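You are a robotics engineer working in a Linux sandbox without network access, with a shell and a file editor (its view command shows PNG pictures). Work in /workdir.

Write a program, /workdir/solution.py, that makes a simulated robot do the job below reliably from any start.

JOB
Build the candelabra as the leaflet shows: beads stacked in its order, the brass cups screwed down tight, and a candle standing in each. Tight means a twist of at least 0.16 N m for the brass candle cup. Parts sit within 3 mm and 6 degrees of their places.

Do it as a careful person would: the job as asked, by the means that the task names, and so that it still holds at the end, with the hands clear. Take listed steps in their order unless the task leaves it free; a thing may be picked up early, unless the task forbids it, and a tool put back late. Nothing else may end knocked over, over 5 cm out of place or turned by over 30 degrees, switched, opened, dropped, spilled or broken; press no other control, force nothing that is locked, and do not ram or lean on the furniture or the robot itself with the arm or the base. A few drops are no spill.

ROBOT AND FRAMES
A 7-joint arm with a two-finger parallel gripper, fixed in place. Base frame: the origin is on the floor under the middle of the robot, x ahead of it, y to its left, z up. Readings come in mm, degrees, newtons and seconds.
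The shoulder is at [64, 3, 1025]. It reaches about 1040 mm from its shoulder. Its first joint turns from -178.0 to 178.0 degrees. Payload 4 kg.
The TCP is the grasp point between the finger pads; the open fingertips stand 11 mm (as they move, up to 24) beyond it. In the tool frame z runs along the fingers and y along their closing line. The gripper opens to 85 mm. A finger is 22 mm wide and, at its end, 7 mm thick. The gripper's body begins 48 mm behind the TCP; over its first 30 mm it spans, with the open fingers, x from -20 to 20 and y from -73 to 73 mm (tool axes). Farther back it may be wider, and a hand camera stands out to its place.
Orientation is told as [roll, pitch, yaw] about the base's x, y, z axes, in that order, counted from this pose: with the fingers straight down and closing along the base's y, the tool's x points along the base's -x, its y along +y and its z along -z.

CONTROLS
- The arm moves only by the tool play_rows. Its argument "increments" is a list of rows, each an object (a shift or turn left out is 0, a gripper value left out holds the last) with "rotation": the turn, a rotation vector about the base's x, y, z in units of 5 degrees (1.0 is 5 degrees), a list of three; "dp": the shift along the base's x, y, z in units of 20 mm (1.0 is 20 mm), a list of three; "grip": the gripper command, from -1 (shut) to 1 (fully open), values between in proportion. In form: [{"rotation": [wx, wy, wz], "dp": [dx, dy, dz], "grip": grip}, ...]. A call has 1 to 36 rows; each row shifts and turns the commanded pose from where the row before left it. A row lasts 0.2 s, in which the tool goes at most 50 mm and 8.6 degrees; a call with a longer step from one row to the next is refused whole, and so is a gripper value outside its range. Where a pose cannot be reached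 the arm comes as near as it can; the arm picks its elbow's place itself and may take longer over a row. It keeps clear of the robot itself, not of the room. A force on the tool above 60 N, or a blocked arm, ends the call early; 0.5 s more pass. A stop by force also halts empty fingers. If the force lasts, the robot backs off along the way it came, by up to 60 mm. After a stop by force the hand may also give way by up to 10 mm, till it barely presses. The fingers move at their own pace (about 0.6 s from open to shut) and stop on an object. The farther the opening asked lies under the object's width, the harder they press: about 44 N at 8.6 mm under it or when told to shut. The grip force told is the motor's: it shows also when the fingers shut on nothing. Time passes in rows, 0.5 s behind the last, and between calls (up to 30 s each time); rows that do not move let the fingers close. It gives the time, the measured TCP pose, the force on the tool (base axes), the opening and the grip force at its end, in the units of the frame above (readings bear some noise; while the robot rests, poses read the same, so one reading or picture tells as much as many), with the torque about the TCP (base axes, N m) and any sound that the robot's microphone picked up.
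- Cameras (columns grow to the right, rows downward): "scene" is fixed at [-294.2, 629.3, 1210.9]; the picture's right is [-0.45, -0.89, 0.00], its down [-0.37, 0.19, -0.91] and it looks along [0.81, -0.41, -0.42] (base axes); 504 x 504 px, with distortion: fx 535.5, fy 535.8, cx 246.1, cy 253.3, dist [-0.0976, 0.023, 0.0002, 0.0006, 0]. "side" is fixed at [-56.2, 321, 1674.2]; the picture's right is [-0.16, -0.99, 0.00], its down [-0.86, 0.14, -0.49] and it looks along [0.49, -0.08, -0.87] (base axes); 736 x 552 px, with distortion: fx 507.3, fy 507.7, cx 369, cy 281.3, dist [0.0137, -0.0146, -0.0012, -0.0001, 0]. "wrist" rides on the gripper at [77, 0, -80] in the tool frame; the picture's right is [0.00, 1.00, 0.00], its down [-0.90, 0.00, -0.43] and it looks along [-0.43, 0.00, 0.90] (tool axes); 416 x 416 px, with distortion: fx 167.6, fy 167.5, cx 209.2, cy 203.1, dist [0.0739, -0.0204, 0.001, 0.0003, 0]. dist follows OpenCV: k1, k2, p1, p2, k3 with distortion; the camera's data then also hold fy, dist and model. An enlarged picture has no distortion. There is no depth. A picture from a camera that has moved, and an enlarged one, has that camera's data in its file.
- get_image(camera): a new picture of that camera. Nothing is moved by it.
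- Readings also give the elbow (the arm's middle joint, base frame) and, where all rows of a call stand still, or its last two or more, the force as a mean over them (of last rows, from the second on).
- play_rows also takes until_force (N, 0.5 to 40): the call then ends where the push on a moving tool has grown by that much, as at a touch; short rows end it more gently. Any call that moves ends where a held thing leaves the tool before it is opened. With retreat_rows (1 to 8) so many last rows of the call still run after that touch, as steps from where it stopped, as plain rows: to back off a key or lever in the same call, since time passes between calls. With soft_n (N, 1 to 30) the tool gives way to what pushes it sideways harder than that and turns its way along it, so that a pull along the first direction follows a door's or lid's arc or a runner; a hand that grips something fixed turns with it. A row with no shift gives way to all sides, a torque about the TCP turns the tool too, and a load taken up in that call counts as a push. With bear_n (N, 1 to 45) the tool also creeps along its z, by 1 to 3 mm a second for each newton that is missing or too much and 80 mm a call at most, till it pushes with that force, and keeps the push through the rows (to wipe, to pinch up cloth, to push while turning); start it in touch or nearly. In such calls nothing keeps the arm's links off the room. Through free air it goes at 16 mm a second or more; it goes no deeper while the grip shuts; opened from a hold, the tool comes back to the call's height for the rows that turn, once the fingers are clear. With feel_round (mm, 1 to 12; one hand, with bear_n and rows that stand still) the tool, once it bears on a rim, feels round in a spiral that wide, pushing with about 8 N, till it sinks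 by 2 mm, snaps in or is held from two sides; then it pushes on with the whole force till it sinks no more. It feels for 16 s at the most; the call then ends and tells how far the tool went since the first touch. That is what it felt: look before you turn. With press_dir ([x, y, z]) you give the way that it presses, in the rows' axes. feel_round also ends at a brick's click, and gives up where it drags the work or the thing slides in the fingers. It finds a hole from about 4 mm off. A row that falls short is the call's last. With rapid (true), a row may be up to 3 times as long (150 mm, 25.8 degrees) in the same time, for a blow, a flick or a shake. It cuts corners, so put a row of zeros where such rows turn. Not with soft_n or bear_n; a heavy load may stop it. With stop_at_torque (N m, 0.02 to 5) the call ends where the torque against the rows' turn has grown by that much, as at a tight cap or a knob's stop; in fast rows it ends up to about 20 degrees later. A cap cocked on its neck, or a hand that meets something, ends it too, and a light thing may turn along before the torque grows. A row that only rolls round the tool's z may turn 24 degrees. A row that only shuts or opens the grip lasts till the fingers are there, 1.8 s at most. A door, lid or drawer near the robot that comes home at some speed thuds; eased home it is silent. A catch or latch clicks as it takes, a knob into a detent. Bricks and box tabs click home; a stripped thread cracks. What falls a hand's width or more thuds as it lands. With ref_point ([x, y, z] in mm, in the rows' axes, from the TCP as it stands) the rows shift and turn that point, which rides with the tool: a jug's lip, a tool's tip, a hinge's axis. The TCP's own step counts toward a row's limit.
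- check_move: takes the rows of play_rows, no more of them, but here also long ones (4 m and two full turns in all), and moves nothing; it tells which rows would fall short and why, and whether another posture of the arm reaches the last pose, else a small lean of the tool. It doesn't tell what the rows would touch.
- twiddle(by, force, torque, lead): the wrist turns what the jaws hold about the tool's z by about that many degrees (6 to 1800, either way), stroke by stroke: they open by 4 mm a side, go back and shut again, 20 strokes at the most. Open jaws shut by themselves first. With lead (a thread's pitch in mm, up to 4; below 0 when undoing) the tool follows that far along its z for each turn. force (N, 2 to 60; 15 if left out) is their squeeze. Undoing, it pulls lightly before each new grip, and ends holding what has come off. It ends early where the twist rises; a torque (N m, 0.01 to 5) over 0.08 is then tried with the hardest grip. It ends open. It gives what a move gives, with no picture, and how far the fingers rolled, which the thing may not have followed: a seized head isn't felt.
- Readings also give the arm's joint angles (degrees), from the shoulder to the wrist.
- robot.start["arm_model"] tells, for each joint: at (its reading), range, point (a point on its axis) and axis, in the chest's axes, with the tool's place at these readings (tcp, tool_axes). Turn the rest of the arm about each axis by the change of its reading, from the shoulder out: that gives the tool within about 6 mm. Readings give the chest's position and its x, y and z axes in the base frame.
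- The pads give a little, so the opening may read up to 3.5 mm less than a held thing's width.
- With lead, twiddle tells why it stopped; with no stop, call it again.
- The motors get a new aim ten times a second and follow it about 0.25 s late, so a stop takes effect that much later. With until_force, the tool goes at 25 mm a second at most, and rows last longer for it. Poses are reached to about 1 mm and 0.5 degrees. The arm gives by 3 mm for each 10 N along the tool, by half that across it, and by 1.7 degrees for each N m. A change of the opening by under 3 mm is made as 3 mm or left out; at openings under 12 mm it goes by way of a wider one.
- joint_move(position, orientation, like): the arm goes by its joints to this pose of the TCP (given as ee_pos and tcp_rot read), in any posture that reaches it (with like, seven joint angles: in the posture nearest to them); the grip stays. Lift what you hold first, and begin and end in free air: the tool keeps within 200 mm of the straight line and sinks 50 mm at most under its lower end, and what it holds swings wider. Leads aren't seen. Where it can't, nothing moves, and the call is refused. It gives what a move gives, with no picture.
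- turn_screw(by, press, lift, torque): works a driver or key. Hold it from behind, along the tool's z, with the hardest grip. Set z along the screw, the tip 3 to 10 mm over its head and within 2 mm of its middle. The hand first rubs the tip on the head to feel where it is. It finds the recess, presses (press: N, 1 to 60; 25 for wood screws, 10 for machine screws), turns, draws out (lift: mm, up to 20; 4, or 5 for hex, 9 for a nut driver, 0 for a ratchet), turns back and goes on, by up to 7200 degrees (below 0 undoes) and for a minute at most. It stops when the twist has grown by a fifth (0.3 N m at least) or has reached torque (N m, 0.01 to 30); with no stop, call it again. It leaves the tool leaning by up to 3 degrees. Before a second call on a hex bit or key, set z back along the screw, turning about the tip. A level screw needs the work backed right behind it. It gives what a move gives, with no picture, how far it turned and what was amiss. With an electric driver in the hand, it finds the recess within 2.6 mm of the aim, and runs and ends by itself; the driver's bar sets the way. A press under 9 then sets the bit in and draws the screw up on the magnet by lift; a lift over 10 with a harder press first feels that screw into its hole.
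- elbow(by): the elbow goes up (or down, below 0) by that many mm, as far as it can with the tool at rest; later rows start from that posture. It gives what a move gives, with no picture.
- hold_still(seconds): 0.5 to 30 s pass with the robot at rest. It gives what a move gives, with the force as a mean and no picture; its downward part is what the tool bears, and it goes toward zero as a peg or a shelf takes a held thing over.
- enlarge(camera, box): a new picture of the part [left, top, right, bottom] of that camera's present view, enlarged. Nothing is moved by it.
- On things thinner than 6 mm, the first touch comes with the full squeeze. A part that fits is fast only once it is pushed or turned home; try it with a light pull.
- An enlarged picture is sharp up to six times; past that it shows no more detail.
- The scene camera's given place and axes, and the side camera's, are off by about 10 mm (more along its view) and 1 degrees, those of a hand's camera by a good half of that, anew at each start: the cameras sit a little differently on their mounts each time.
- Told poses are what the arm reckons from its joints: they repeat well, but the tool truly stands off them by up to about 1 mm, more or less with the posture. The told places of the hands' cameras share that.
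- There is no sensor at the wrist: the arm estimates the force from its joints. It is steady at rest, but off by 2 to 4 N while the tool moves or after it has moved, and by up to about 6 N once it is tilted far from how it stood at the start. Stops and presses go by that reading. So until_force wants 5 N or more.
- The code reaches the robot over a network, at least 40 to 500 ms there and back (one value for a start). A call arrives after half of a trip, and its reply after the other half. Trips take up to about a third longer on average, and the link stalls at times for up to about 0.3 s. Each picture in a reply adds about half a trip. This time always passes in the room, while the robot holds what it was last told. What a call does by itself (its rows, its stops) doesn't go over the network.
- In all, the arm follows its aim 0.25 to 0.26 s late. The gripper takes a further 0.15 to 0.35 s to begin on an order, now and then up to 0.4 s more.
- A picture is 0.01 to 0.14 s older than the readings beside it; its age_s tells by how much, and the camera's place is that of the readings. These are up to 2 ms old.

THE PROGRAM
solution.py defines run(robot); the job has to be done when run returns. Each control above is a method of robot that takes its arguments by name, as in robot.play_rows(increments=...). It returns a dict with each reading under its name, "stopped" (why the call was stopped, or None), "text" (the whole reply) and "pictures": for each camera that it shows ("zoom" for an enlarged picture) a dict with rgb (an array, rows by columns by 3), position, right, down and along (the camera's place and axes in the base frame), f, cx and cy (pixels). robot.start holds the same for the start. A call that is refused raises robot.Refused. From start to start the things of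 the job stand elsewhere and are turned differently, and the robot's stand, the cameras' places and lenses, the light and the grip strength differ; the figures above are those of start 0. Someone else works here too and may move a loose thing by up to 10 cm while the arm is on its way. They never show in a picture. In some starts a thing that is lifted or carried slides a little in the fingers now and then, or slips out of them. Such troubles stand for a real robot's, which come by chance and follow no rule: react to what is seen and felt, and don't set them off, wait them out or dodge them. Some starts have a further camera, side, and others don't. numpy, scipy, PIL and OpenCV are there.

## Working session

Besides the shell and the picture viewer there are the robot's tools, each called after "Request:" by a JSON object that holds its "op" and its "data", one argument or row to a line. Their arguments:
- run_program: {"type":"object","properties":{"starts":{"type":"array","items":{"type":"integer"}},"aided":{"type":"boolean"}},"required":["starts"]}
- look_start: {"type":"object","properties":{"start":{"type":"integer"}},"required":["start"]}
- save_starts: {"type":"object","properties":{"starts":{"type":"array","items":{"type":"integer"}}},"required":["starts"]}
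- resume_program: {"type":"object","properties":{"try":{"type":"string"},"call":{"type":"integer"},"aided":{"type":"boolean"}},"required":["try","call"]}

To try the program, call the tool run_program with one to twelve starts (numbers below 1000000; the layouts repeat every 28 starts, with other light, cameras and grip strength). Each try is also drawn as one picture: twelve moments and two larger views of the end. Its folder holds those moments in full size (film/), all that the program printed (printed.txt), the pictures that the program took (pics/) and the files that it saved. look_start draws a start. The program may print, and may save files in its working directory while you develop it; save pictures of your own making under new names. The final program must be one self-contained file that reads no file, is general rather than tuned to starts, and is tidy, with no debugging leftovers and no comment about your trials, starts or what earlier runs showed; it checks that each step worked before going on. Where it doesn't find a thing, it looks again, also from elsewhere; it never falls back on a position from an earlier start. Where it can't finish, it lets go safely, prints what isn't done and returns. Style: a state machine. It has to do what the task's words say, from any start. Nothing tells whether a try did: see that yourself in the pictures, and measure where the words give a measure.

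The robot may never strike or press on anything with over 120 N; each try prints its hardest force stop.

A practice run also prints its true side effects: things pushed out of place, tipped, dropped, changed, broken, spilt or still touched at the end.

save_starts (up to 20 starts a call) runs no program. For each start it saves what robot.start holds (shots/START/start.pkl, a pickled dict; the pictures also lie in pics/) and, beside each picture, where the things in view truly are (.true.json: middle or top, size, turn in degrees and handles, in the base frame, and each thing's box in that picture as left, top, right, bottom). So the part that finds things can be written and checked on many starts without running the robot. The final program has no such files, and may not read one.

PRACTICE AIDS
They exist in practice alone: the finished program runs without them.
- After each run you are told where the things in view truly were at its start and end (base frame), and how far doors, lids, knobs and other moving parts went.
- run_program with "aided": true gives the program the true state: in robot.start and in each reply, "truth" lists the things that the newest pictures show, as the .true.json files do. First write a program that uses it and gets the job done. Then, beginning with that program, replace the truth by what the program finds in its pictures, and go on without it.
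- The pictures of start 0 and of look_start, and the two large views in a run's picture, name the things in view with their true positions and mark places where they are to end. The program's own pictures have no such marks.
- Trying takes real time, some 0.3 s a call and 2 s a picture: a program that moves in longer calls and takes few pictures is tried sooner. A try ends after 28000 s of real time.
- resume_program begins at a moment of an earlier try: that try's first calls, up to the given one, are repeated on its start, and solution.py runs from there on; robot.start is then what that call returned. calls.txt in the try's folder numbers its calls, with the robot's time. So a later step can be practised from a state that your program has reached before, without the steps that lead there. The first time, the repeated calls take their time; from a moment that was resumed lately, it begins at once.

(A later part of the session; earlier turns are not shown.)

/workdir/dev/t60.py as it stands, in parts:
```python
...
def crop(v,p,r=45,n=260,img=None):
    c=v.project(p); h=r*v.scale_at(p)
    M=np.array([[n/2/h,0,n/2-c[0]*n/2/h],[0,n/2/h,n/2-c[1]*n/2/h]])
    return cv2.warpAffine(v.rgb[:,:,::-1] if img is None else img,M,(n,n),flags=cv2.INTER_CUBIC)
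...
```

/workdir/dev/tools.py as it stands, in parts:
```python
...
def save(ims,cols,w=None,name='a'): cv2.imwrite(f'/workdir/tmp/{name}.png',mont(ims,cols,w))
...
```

```bash
cd /workdir; cat dev/hook.py; cat dev/resume.txt | head -40
```

```text
# ======================= dev hook (appended to dev builds only)
import pickle, time, io, os, json, traceback, builtins
np.set_printoptions(precision=2,suppress=True,linewidth=200)
_G=globals()
class _P(pickle.Pickler):
    def persistent_id(s,o):
        if isinstance(o,_Spy): return ('robot',)
        if isinstance(o,(type,Solid)):
            for k,v in _G.items():
                if v is o and (not isinstance(o,type) or o.__module__==Pose.__module__): return ('g',k)
        if isinstance(o,View):
            if not hasattr(o,'_id'): return None
            return ('view',o._id,o.pose.p,o.pose.R,o.balance)
class _U(pickle.Unpickler):
    robot=None; folder=None
    def persistent_load(s,i):
        if i[0]=='robot': return s.robot
        if i[0]=='g': return _G[i[1]]
        v=_loadview(i[1]); v.pose=Pose(i[2],i[3]); v.balance=i[4]; return v
def _loadview(path):
    u=_U(open(path,'rb')); v=u.load(); v.rgb=cv2.imdecode(v.rgb,1); v._id=path; return v
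def _dump(o,path):
    with open(path,'wb') as f: _P(f).dump(o)
class _Spy:
    def __init__(s,robot): s._r=robot; s.start=robot.start; s.Refused=robot.Refused; s.n=0; s.last=robot.start; s.log=open('log.txt','w'); s.t=0; s.truth={}
    def __getattr__(s,n):
        f=getattr(s._r,n)
        def g(**k):
            try: r=f(**k)
            except s.Refused as e:
                s.log.write(f'REFUSED {n} {e}\n'); raise
            s.n+=1; s.last=r; s.t=r.get('t',s.t)
            if 'ee_pos' in r:
                extra={a:b for a,b in r.items() if a not in ('text','pictures','truth','chest position','chest axes','elbow','joint angles',"joints allow a turn about the tool's z of",'ee_pos','tcp_rot','ft_force','moment','grip_width','gripper_force','t') and b is not None}
                extra={a[:30]:(b[:70] if isinstance(b,str) else b) for a,b in extra.items() if not a.startswith('stopped in')}
                s.log.write(f"#{s.n} {n} {len(k.get('increments',''))} t={r['t']} p={r['ee_pos']} r={r['tcp_rot']} F={r['ft_force']} M={r['moment']} w={r['grip_width']} g={r['gripper_force']} q={np.round(r['joint angles']).astype(int).tolist()} {extra or ''} { {a:b for a,b in k.items() if a!='increments'} or ''}\n"); s.log.flush()
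            return r
        return g
def _hook(robot,resume=None):
    spy=_Spy(robot); os.makedirs('v',exist_ok=True); os.makedirs('s',exist_ok=True)
    pic=Arm.picture; tag=['']
    def picture(self,*a,**k):
        v=pic(self,*a,**k)
        if hasattr(v,'_id'): return v
        v.tag=tag[0]; v.truth=spy.last.get('truth'); rgb=v.rgb; v.rgb=cv2.imencode('.png',rgb,[16,1])[1]
        path=os.path.abspath(f'v/{spy.n:04d}.pkl'); _dump(v,path); v.rgb=rgb; v._id=path; spy.log.write(f'#{spy.n} picture {tag[0]}\n'); return v
    Arm.picture=picture
    if resume:
        u=_U(open(resume,'rb')); u.robot=spy; job,name,spy.n=u.load(); job.arm.robot=spy
        for k,v in RESUME_ATTRS.items():
            if not hasattr(job,k): setattr(job,k,v)
    else: job,name=Job(spy),None
    states=[n for n,f in vars(Job).items() if callable(f) and n in STATES]
    for n in states:
        def wrap_(n=n,f=getattr(Job,n)):
            def g(self):
                tag[0]=f'{n} {self.step.name if self.step else ""}'; _dump((self,n,spy.n),f's/{spy.n:04d}_{n}.pkl')
                spy.log.write(f'--- {n} {self.step} (call {spy.n}, t {spy.t})\n'); c=time.process_time()
                try: return f(self)
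                except (Trouble,spy.Refused) as e: spy.log.write(f'!!! {e}\n'); print(f'[{spy.n}]',end=' '); raise
                except Exception: spy.log.write('!!! BUG '+traceback.format_exc()); print('BUG',traceback.format_exc()[-600:]); raise
                finally: spy.log.write(f'    cpu {time.process_time()-c:.1f}\n')
            g.__name__=n; setattr(Job,n,g)
        wrap_()
    _G['note']=lambda *a:(spy.log.write('  . '+' '.join(str(np.round(x,2)) if isinstance(x,(float,np.floating,np.ndarray)) else str(x) for x in a)+'\n'),spy.log.flush())
    if resume:
        first=[getattr(job,name)]; survey=Job.survey
        def g(self): return first.pop() if first else survey(self)
        g.__name__='survey'; Job.survey=g
    if os.path.exists('/workdir/dev/extra.py'): exec(open('/workdir/dev/extra.py').read(),_G,dict(job=job,spy=spy))
    job.run(); print('t',spy.t,'calls',spy.n,'cpu %.0f'%time.process_time())
STATES='survey review level calibrate choose look search pick carry set_aside thread stand screw set_down let_go check recover inspect leave mount regrip put_down haul'.split()
RESUME_ATTRS={'rolled':0.0,'fallen':False,'width':0.0,'early':False,'brought_out':set()}
def note(*a): pass
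def _gap(f,start):
    u=_U(open(f,'rb')); job=u.load()[0]
    if 'ee_pos' in start: return norm(job.arm.tool.p-start['ee_pos'])
    return norm((job.arm.tool@CAMERA).p-list(start['pictures'].values())[0]['position'])
def run(robot):
    resume=None
    if robot.start.get('t',0)>0.3 or 'wrist' not in robot.start.get('pictures',{}): resume=min(open('/workdir/dev/resume.txt').read().split(),key=lambda f:_gap(f,robot.start))
    _hook(robot,resume)
/workdir/runs/035_start103/s/1089_carry.pkl
```

```bash
cd /workdir; cp solution.py tmp/final_047.py; cat > solution.py <<'EOF'
import numpy as np
from PIL import Image
def run(robot):
    print(robot.start["text"][:1500])
    r = robot.hold_still(seconds=0.5)
    print(r["text"][:1200])
    robot.get_image(camera="scene")
    try:
        robot.get_image(camera="side")
    except Exception as e:
        print(e)
EOF
```

```text
(no output)
```

Request:
{"op": "resume_program", "data": {
  "try": "047_start306",
  "call": 277
}}

```text
start 306: the program ran to its end; ended at 509 s after 3 calls; force stops 0; side effects: cb white hexagon is still touched; picture: runs/048_start306/film.png
truly, at the start (base frame, mm): candelabra base middle [633.0, 378.0, 827.0], turned -34.0 degrees; teal cone bead middle [593.0, 234.0, 761.0], turned 85.0 degrees; yellow ball bead middle [844.0, 134.0, 763.0], turned 42.0 degrees; red disc bead middle [102.0, 455.0, 757.0], turned 90.0 degrees; purple hexagon bead middle [396.0, 270.0, 759.0], turned -129.0 degrees; pink ball bead middle [404.0, 367.0, 763.0], turned -117.0 degrees; green cube bead middle [643.0, -43.0, 762.0], turned -25.0 degrees; orange disc bead middle [194.0, 565.0, 757.0], turned -50.0 degrees; blue ball bead middle [389.0, 556.0, 763.0], turned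 -176.0 degrees; red cone bead middle [801.0, 26.0, 752.0], turned 151.0 degrees; yellow cube bead middle [316.0, 238.0, 762.0], turned -150.0 degrees; blue disc bead middle [683.0, 129.0, 757.0], turned 91.0 degrees; white hexagon bead middle [149.0, 502.0, 759.0], turned 46.0 degrees; candle middle [465.0, 210.0, 805.0], turned -42.0 degrees; candle middle [506.0, 173.0, 805.0], turned -42.0 degrees; candle middle [546.0, 136.0, 805.0], turned -42.0 degrees
truly, at the end (base frame, mm): candelabra base middle [633.0, 378.0, 827.0], turned -34.0 degrees; teal cone bead middle [550.0, 433.0, 793.0], turned 99.0 degrees; yellow ball bead middle [551.0, 433.0, 819.0], turned 78.0 degrees; red disc bead middle [551.0, 434.0, 841.0], turned 90.0 degrees; purple hexagon bead middle [633.0, 378.0, 791.0], turned -95.0 degrees; pink ball bead middle [633.0, 378.0, 815.0], turned -140.0 degrees; green cube bead middle [633.0, 377.0, 842.0], turned 57.0 degrees; orange disc bead middle [633.0, 378.0, 863.0], turned -65.0 degrees; blue ball bead middle [389.0, 556.0, 763.0], turned -176.0 degrees; red cone bead middle [716.0, 322.0, 793.0], turned -171.0 degrees; yellow cube bead middle [716.0, 322.0, 818.0], turned 146.0 degrees; blue disc bead middle [716.0, 322.0, 839.0], turned 103.0 degrees; white hexagon bead middle [148.0, 501.0, 849.0], turned 46.0 degrees; candle middle [465.0, 210.0, 805.0], turned -42.0 degrees; candle middle [506.0, 173.0, 805.0], turned -42.0 degrees; candle middle [546.0, 136.0, 805.0], turned -42.0 degrees
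t: 507.6
ee_pos: [147.8, 498.2, 866.3]
tcp_rot: [0.0, 11.7, -104.4]
ft_force: [-1.1, 1.5, -0.2]
moment: [-0.41, -0.32, -0.07]
grip_width: 38.0
gripper_force: 38.7
joint angles: [97.1, 32.0, 24.3, 103.4, -20.7, 36.8, 13.6]
elbow: [38.2, 224.0, 1380.2]
joints allow a turn about the tool's z of: [40.0, -230.0]
chest position: [-0.2, 0.0, 1024.8]
chest axes: [[1.0, 0.0, 0.0], [0.0, 1.0, -0.0001], [0.0, 0.0001, 1.0]]
stops so far: 1
stopped in row 3: the arm was blocked (arm near the robot's body); the commanded pose is now the measured one
t: 508.8
ee_pos: [147.5, 497.1, 864.1]
tcp_rot: [0.1, 11.5, -104.4]
ft_force: [-2.2, 1.4, -1.0]
mean force: [-2.2, 1.39, -1.0]
moment: [-0.33, -0.49, -0.08]
grip_width: 38.0
gripper_force: 39.0
joint angles: [97.1, 32.2, 24.2, 103.6, -20.7, 36.6, 13.7]
elbow: [38.0, 224.9, 1380.0]
chest position: [-0.2, 0.0, 1024.8]
chest axes: [[1.0, 0.0, 0.0], [0.0, 1.0, 0.0], [0.0, 0.0, 1.0]]
stops so far: 1
```

```bash
cd /workdir; cp tmp/final_047.py solution.py; ls runs/048_start306/pics; grep -n "elbow" runs/047_start306/calls.txt | head -30; grep -c elbow runs/047_start*/calls.txt
```

```text
318_scene.json
318_scene.png
319_side.json
319_side.png
39:39 56.0 s elbow
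44:44 67.6 s elbow
59:59 123.5 s elbow
97:97 189.4 s elbow
162:162 294.9 s elbow
165:165 302.6 s elbow
185:185 342.3 s elbow
192:192 355.5 s elbow
207:207 380.5 s elbow
248:248 451.6 s elbow
269:269 490.8 s elbow
276:276 506.3 s elbow
311:311 563.6 s elbow
543:543 1016.2 s elbow
764:764 1383.1 s elbow
runs/047_start282/calls.txt:13
runs/047_start284/calls.txt:9
runs/047_start285/calls.txt:11
runs/047_start287/calls.txt:15
runs/047_start288/calls.txt:8
runs/047_start289/calls.txt:8
runs/047_start301/calls.txt:13
runs/047_start303/calls.txt:12
runs/047_start304/calls.txt:10
runs/047_start305/calls.txt:11
runs/047_start306/calls.txt:15
runs/047_start307/calls.txt:9
```

View /workdir/runs/048_start306/film.png

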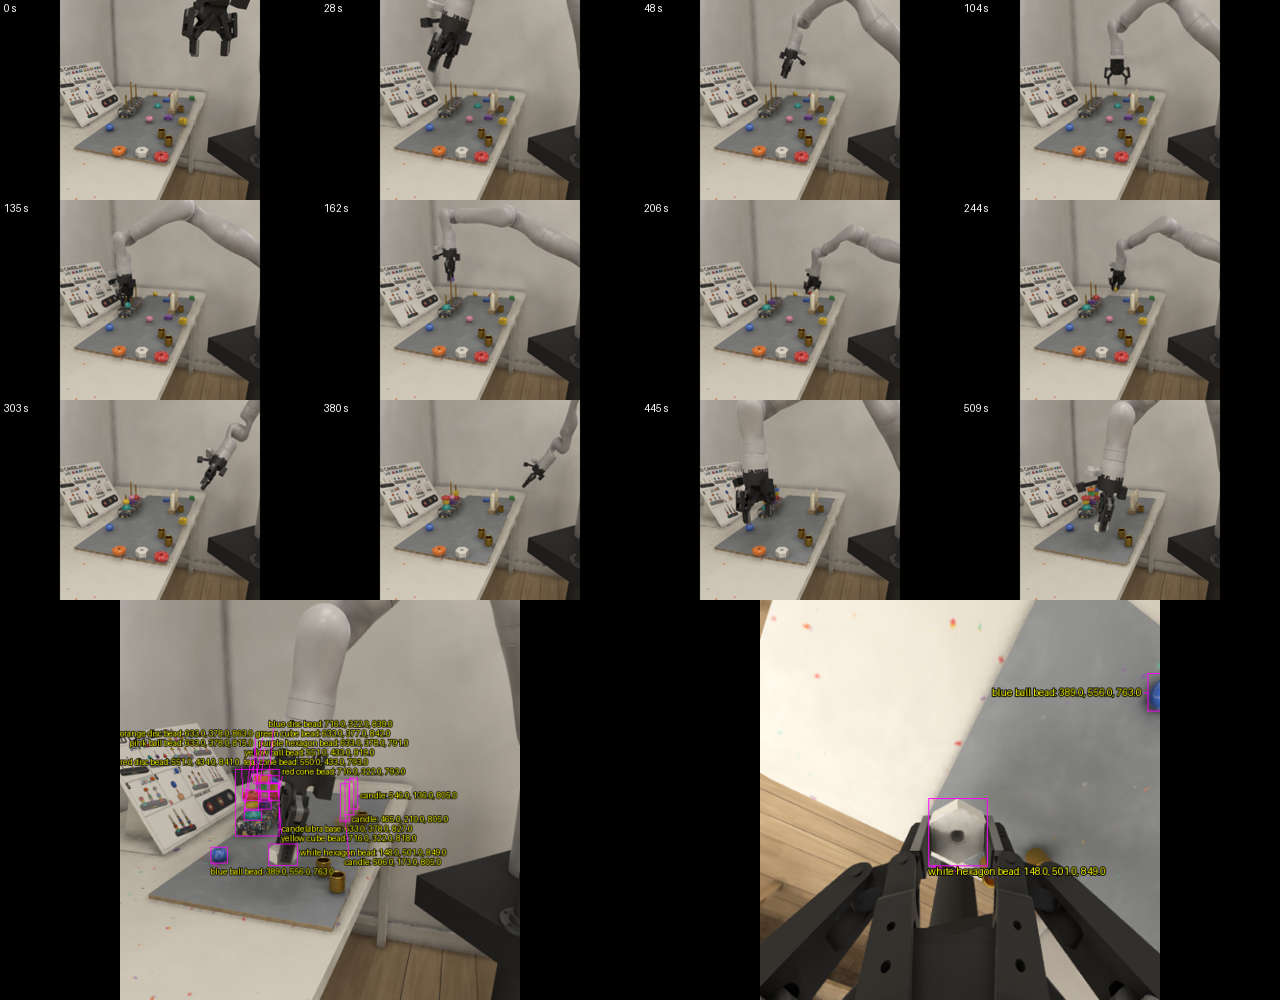

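View /workdir/runs/048_start306/pics/319_side.png

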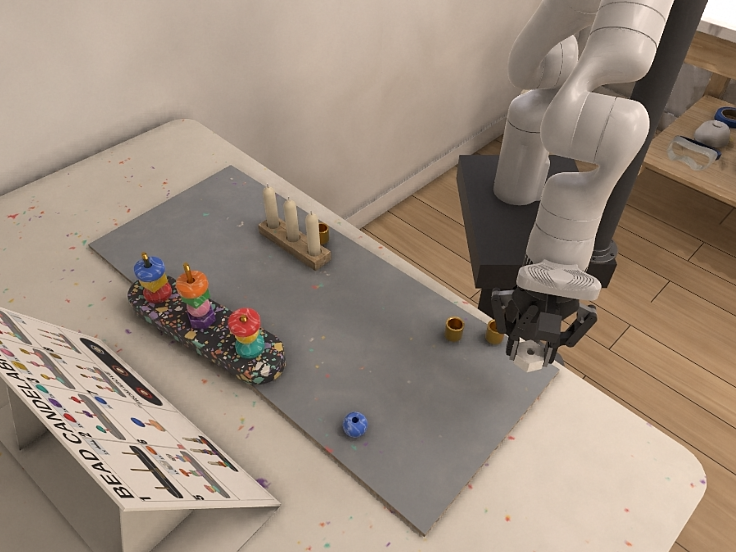

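```bash
cd /workdir; cat runs/048_start306/pics/319_side.json; cat > tmp/ends.py <<'EOF'
from PIL import Image, ImageDraw
import glob
S=[282,284,285,287,288,289,301,303,304,305,306,307]
W=Image.new('RGB',(4*400,3*400))
for k,s in enumerate(S):
    f=sorted(glob.glob(f'runs/047_start{s}/film/*.png'))[-1]
    im=Image.open(f).convert('RGB'); print(s,f,im.size)
    im=im.resize((400,400),Image.LANCZOS); ImageDraw.Draw(im).text((4,4),str(s),fill=(255,0,0))
    W.paste(im,(k%4*400,k//4*400))
W.save('tmp/ends047.png')
EOF
python tmp/ends.py; md5sum solution.py
```

```text
{"position": [371.4, 996.5, 1524.8], "right": [-0.9999, 0.0161, 0.0], "down": [0.0116, 0.7212, -0.6926], "along": [-0.0111, -0.6925, -0.7213], "f": 598.4, "cx": 369.0, "cy": 281.3, "fy": 598.9, "dist": [0.0137, -0.0146, -0.0012, -0.0001, 0], "model": "radial", "age_s": 0.049}282 runs/047_start282/film/11_1303s.png (640, 400)
284 runs/047_start284/film/11_1234s.png (640, 400)
285 runs/047_start285/film/11_1725s.png (640, 400)
287 runs/047_start287/film/11_1409s.png (640, 400)
288 runs/047_start288/film/11_1353s.png (640, 400)
289 runs/047_start289/film/11_1302s.png (640, 400)
301 runs/047_start301/film/11_1515s.png (640, 400)
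303 runs/047_start303/film/11_1236s.png (640, 400)
304 runs/047_start304/film/11_1390s.png (640, 400)
305 runs/047_start305/film/11_1267s.png (640, 400)
306 runs/047_start306/film/11_1384s.png (640, 400)
307 runs/047_start307/film/11_1301s.png (640, 400)
019e002c40422a05364eff349279824d  solution.py
```

```bash
cd /workdir; cat > tmp/ends.py <<'EOF'
from PIL import Image, ImageDraw
import glob
S=[282,284,285,287,288,289,301,303,304,305,306,307]
W=Image.new('RGB',(4*400,3*400))
for k,s in enumerate(S):
    f=sorted(glob.glob(f'runs/047_start{s}/film/*.png'))[-1]
    im=Image.open(f).convert('RGB').crop((120,0,520,400))
    ImageDraw.Draw(im).text((4,4),str(s),fill=(255,0,0))
    W.paste(im,(k%4*400,k//4*400))
W.save('tmp/ends047.png')
EOF
python tmp/ends.py; ls runs/047_start282/pics | tail -4
```

```text
750_zoom.json
750_zoom.png
752_zoom.json
752_zoom.png
```

View /workdir/tmp/ends047.png

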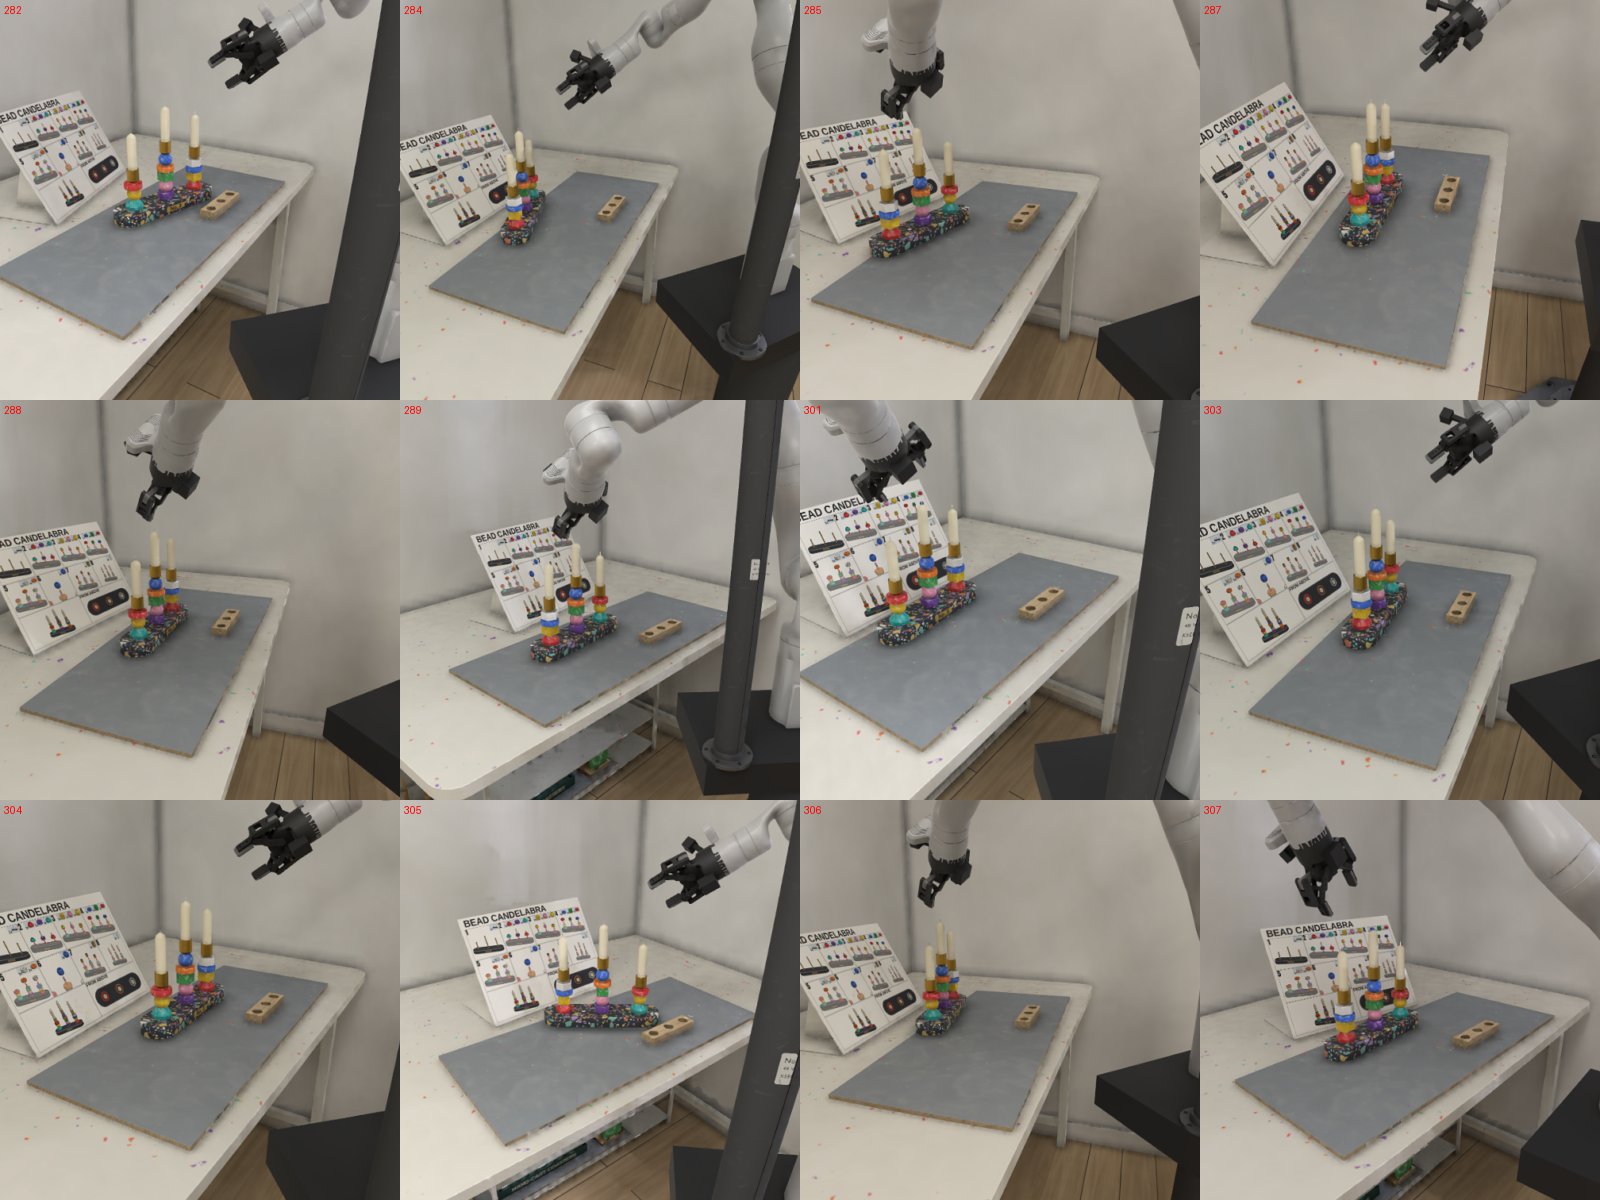

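```bash
cd /workdir; cmp solution.py runs/047_start306/solution.py && echo "identical to tested version"; python -m py_compile solution.py && echo compiles; grep -n -E "open\(|pickle|truth|imwrite|\.save\(|note\(" solution.py; grep -n -E "^(import|from) " solution.py
```

```text
identical to tested version
compiles
6:import functools
7:import itertools
8:from dataclasses import dataclass
10:import cv2
11:import numpy as np
12:from scipy.optimize import least_squares
13:from scipy.spatial.transform import Rotation
```

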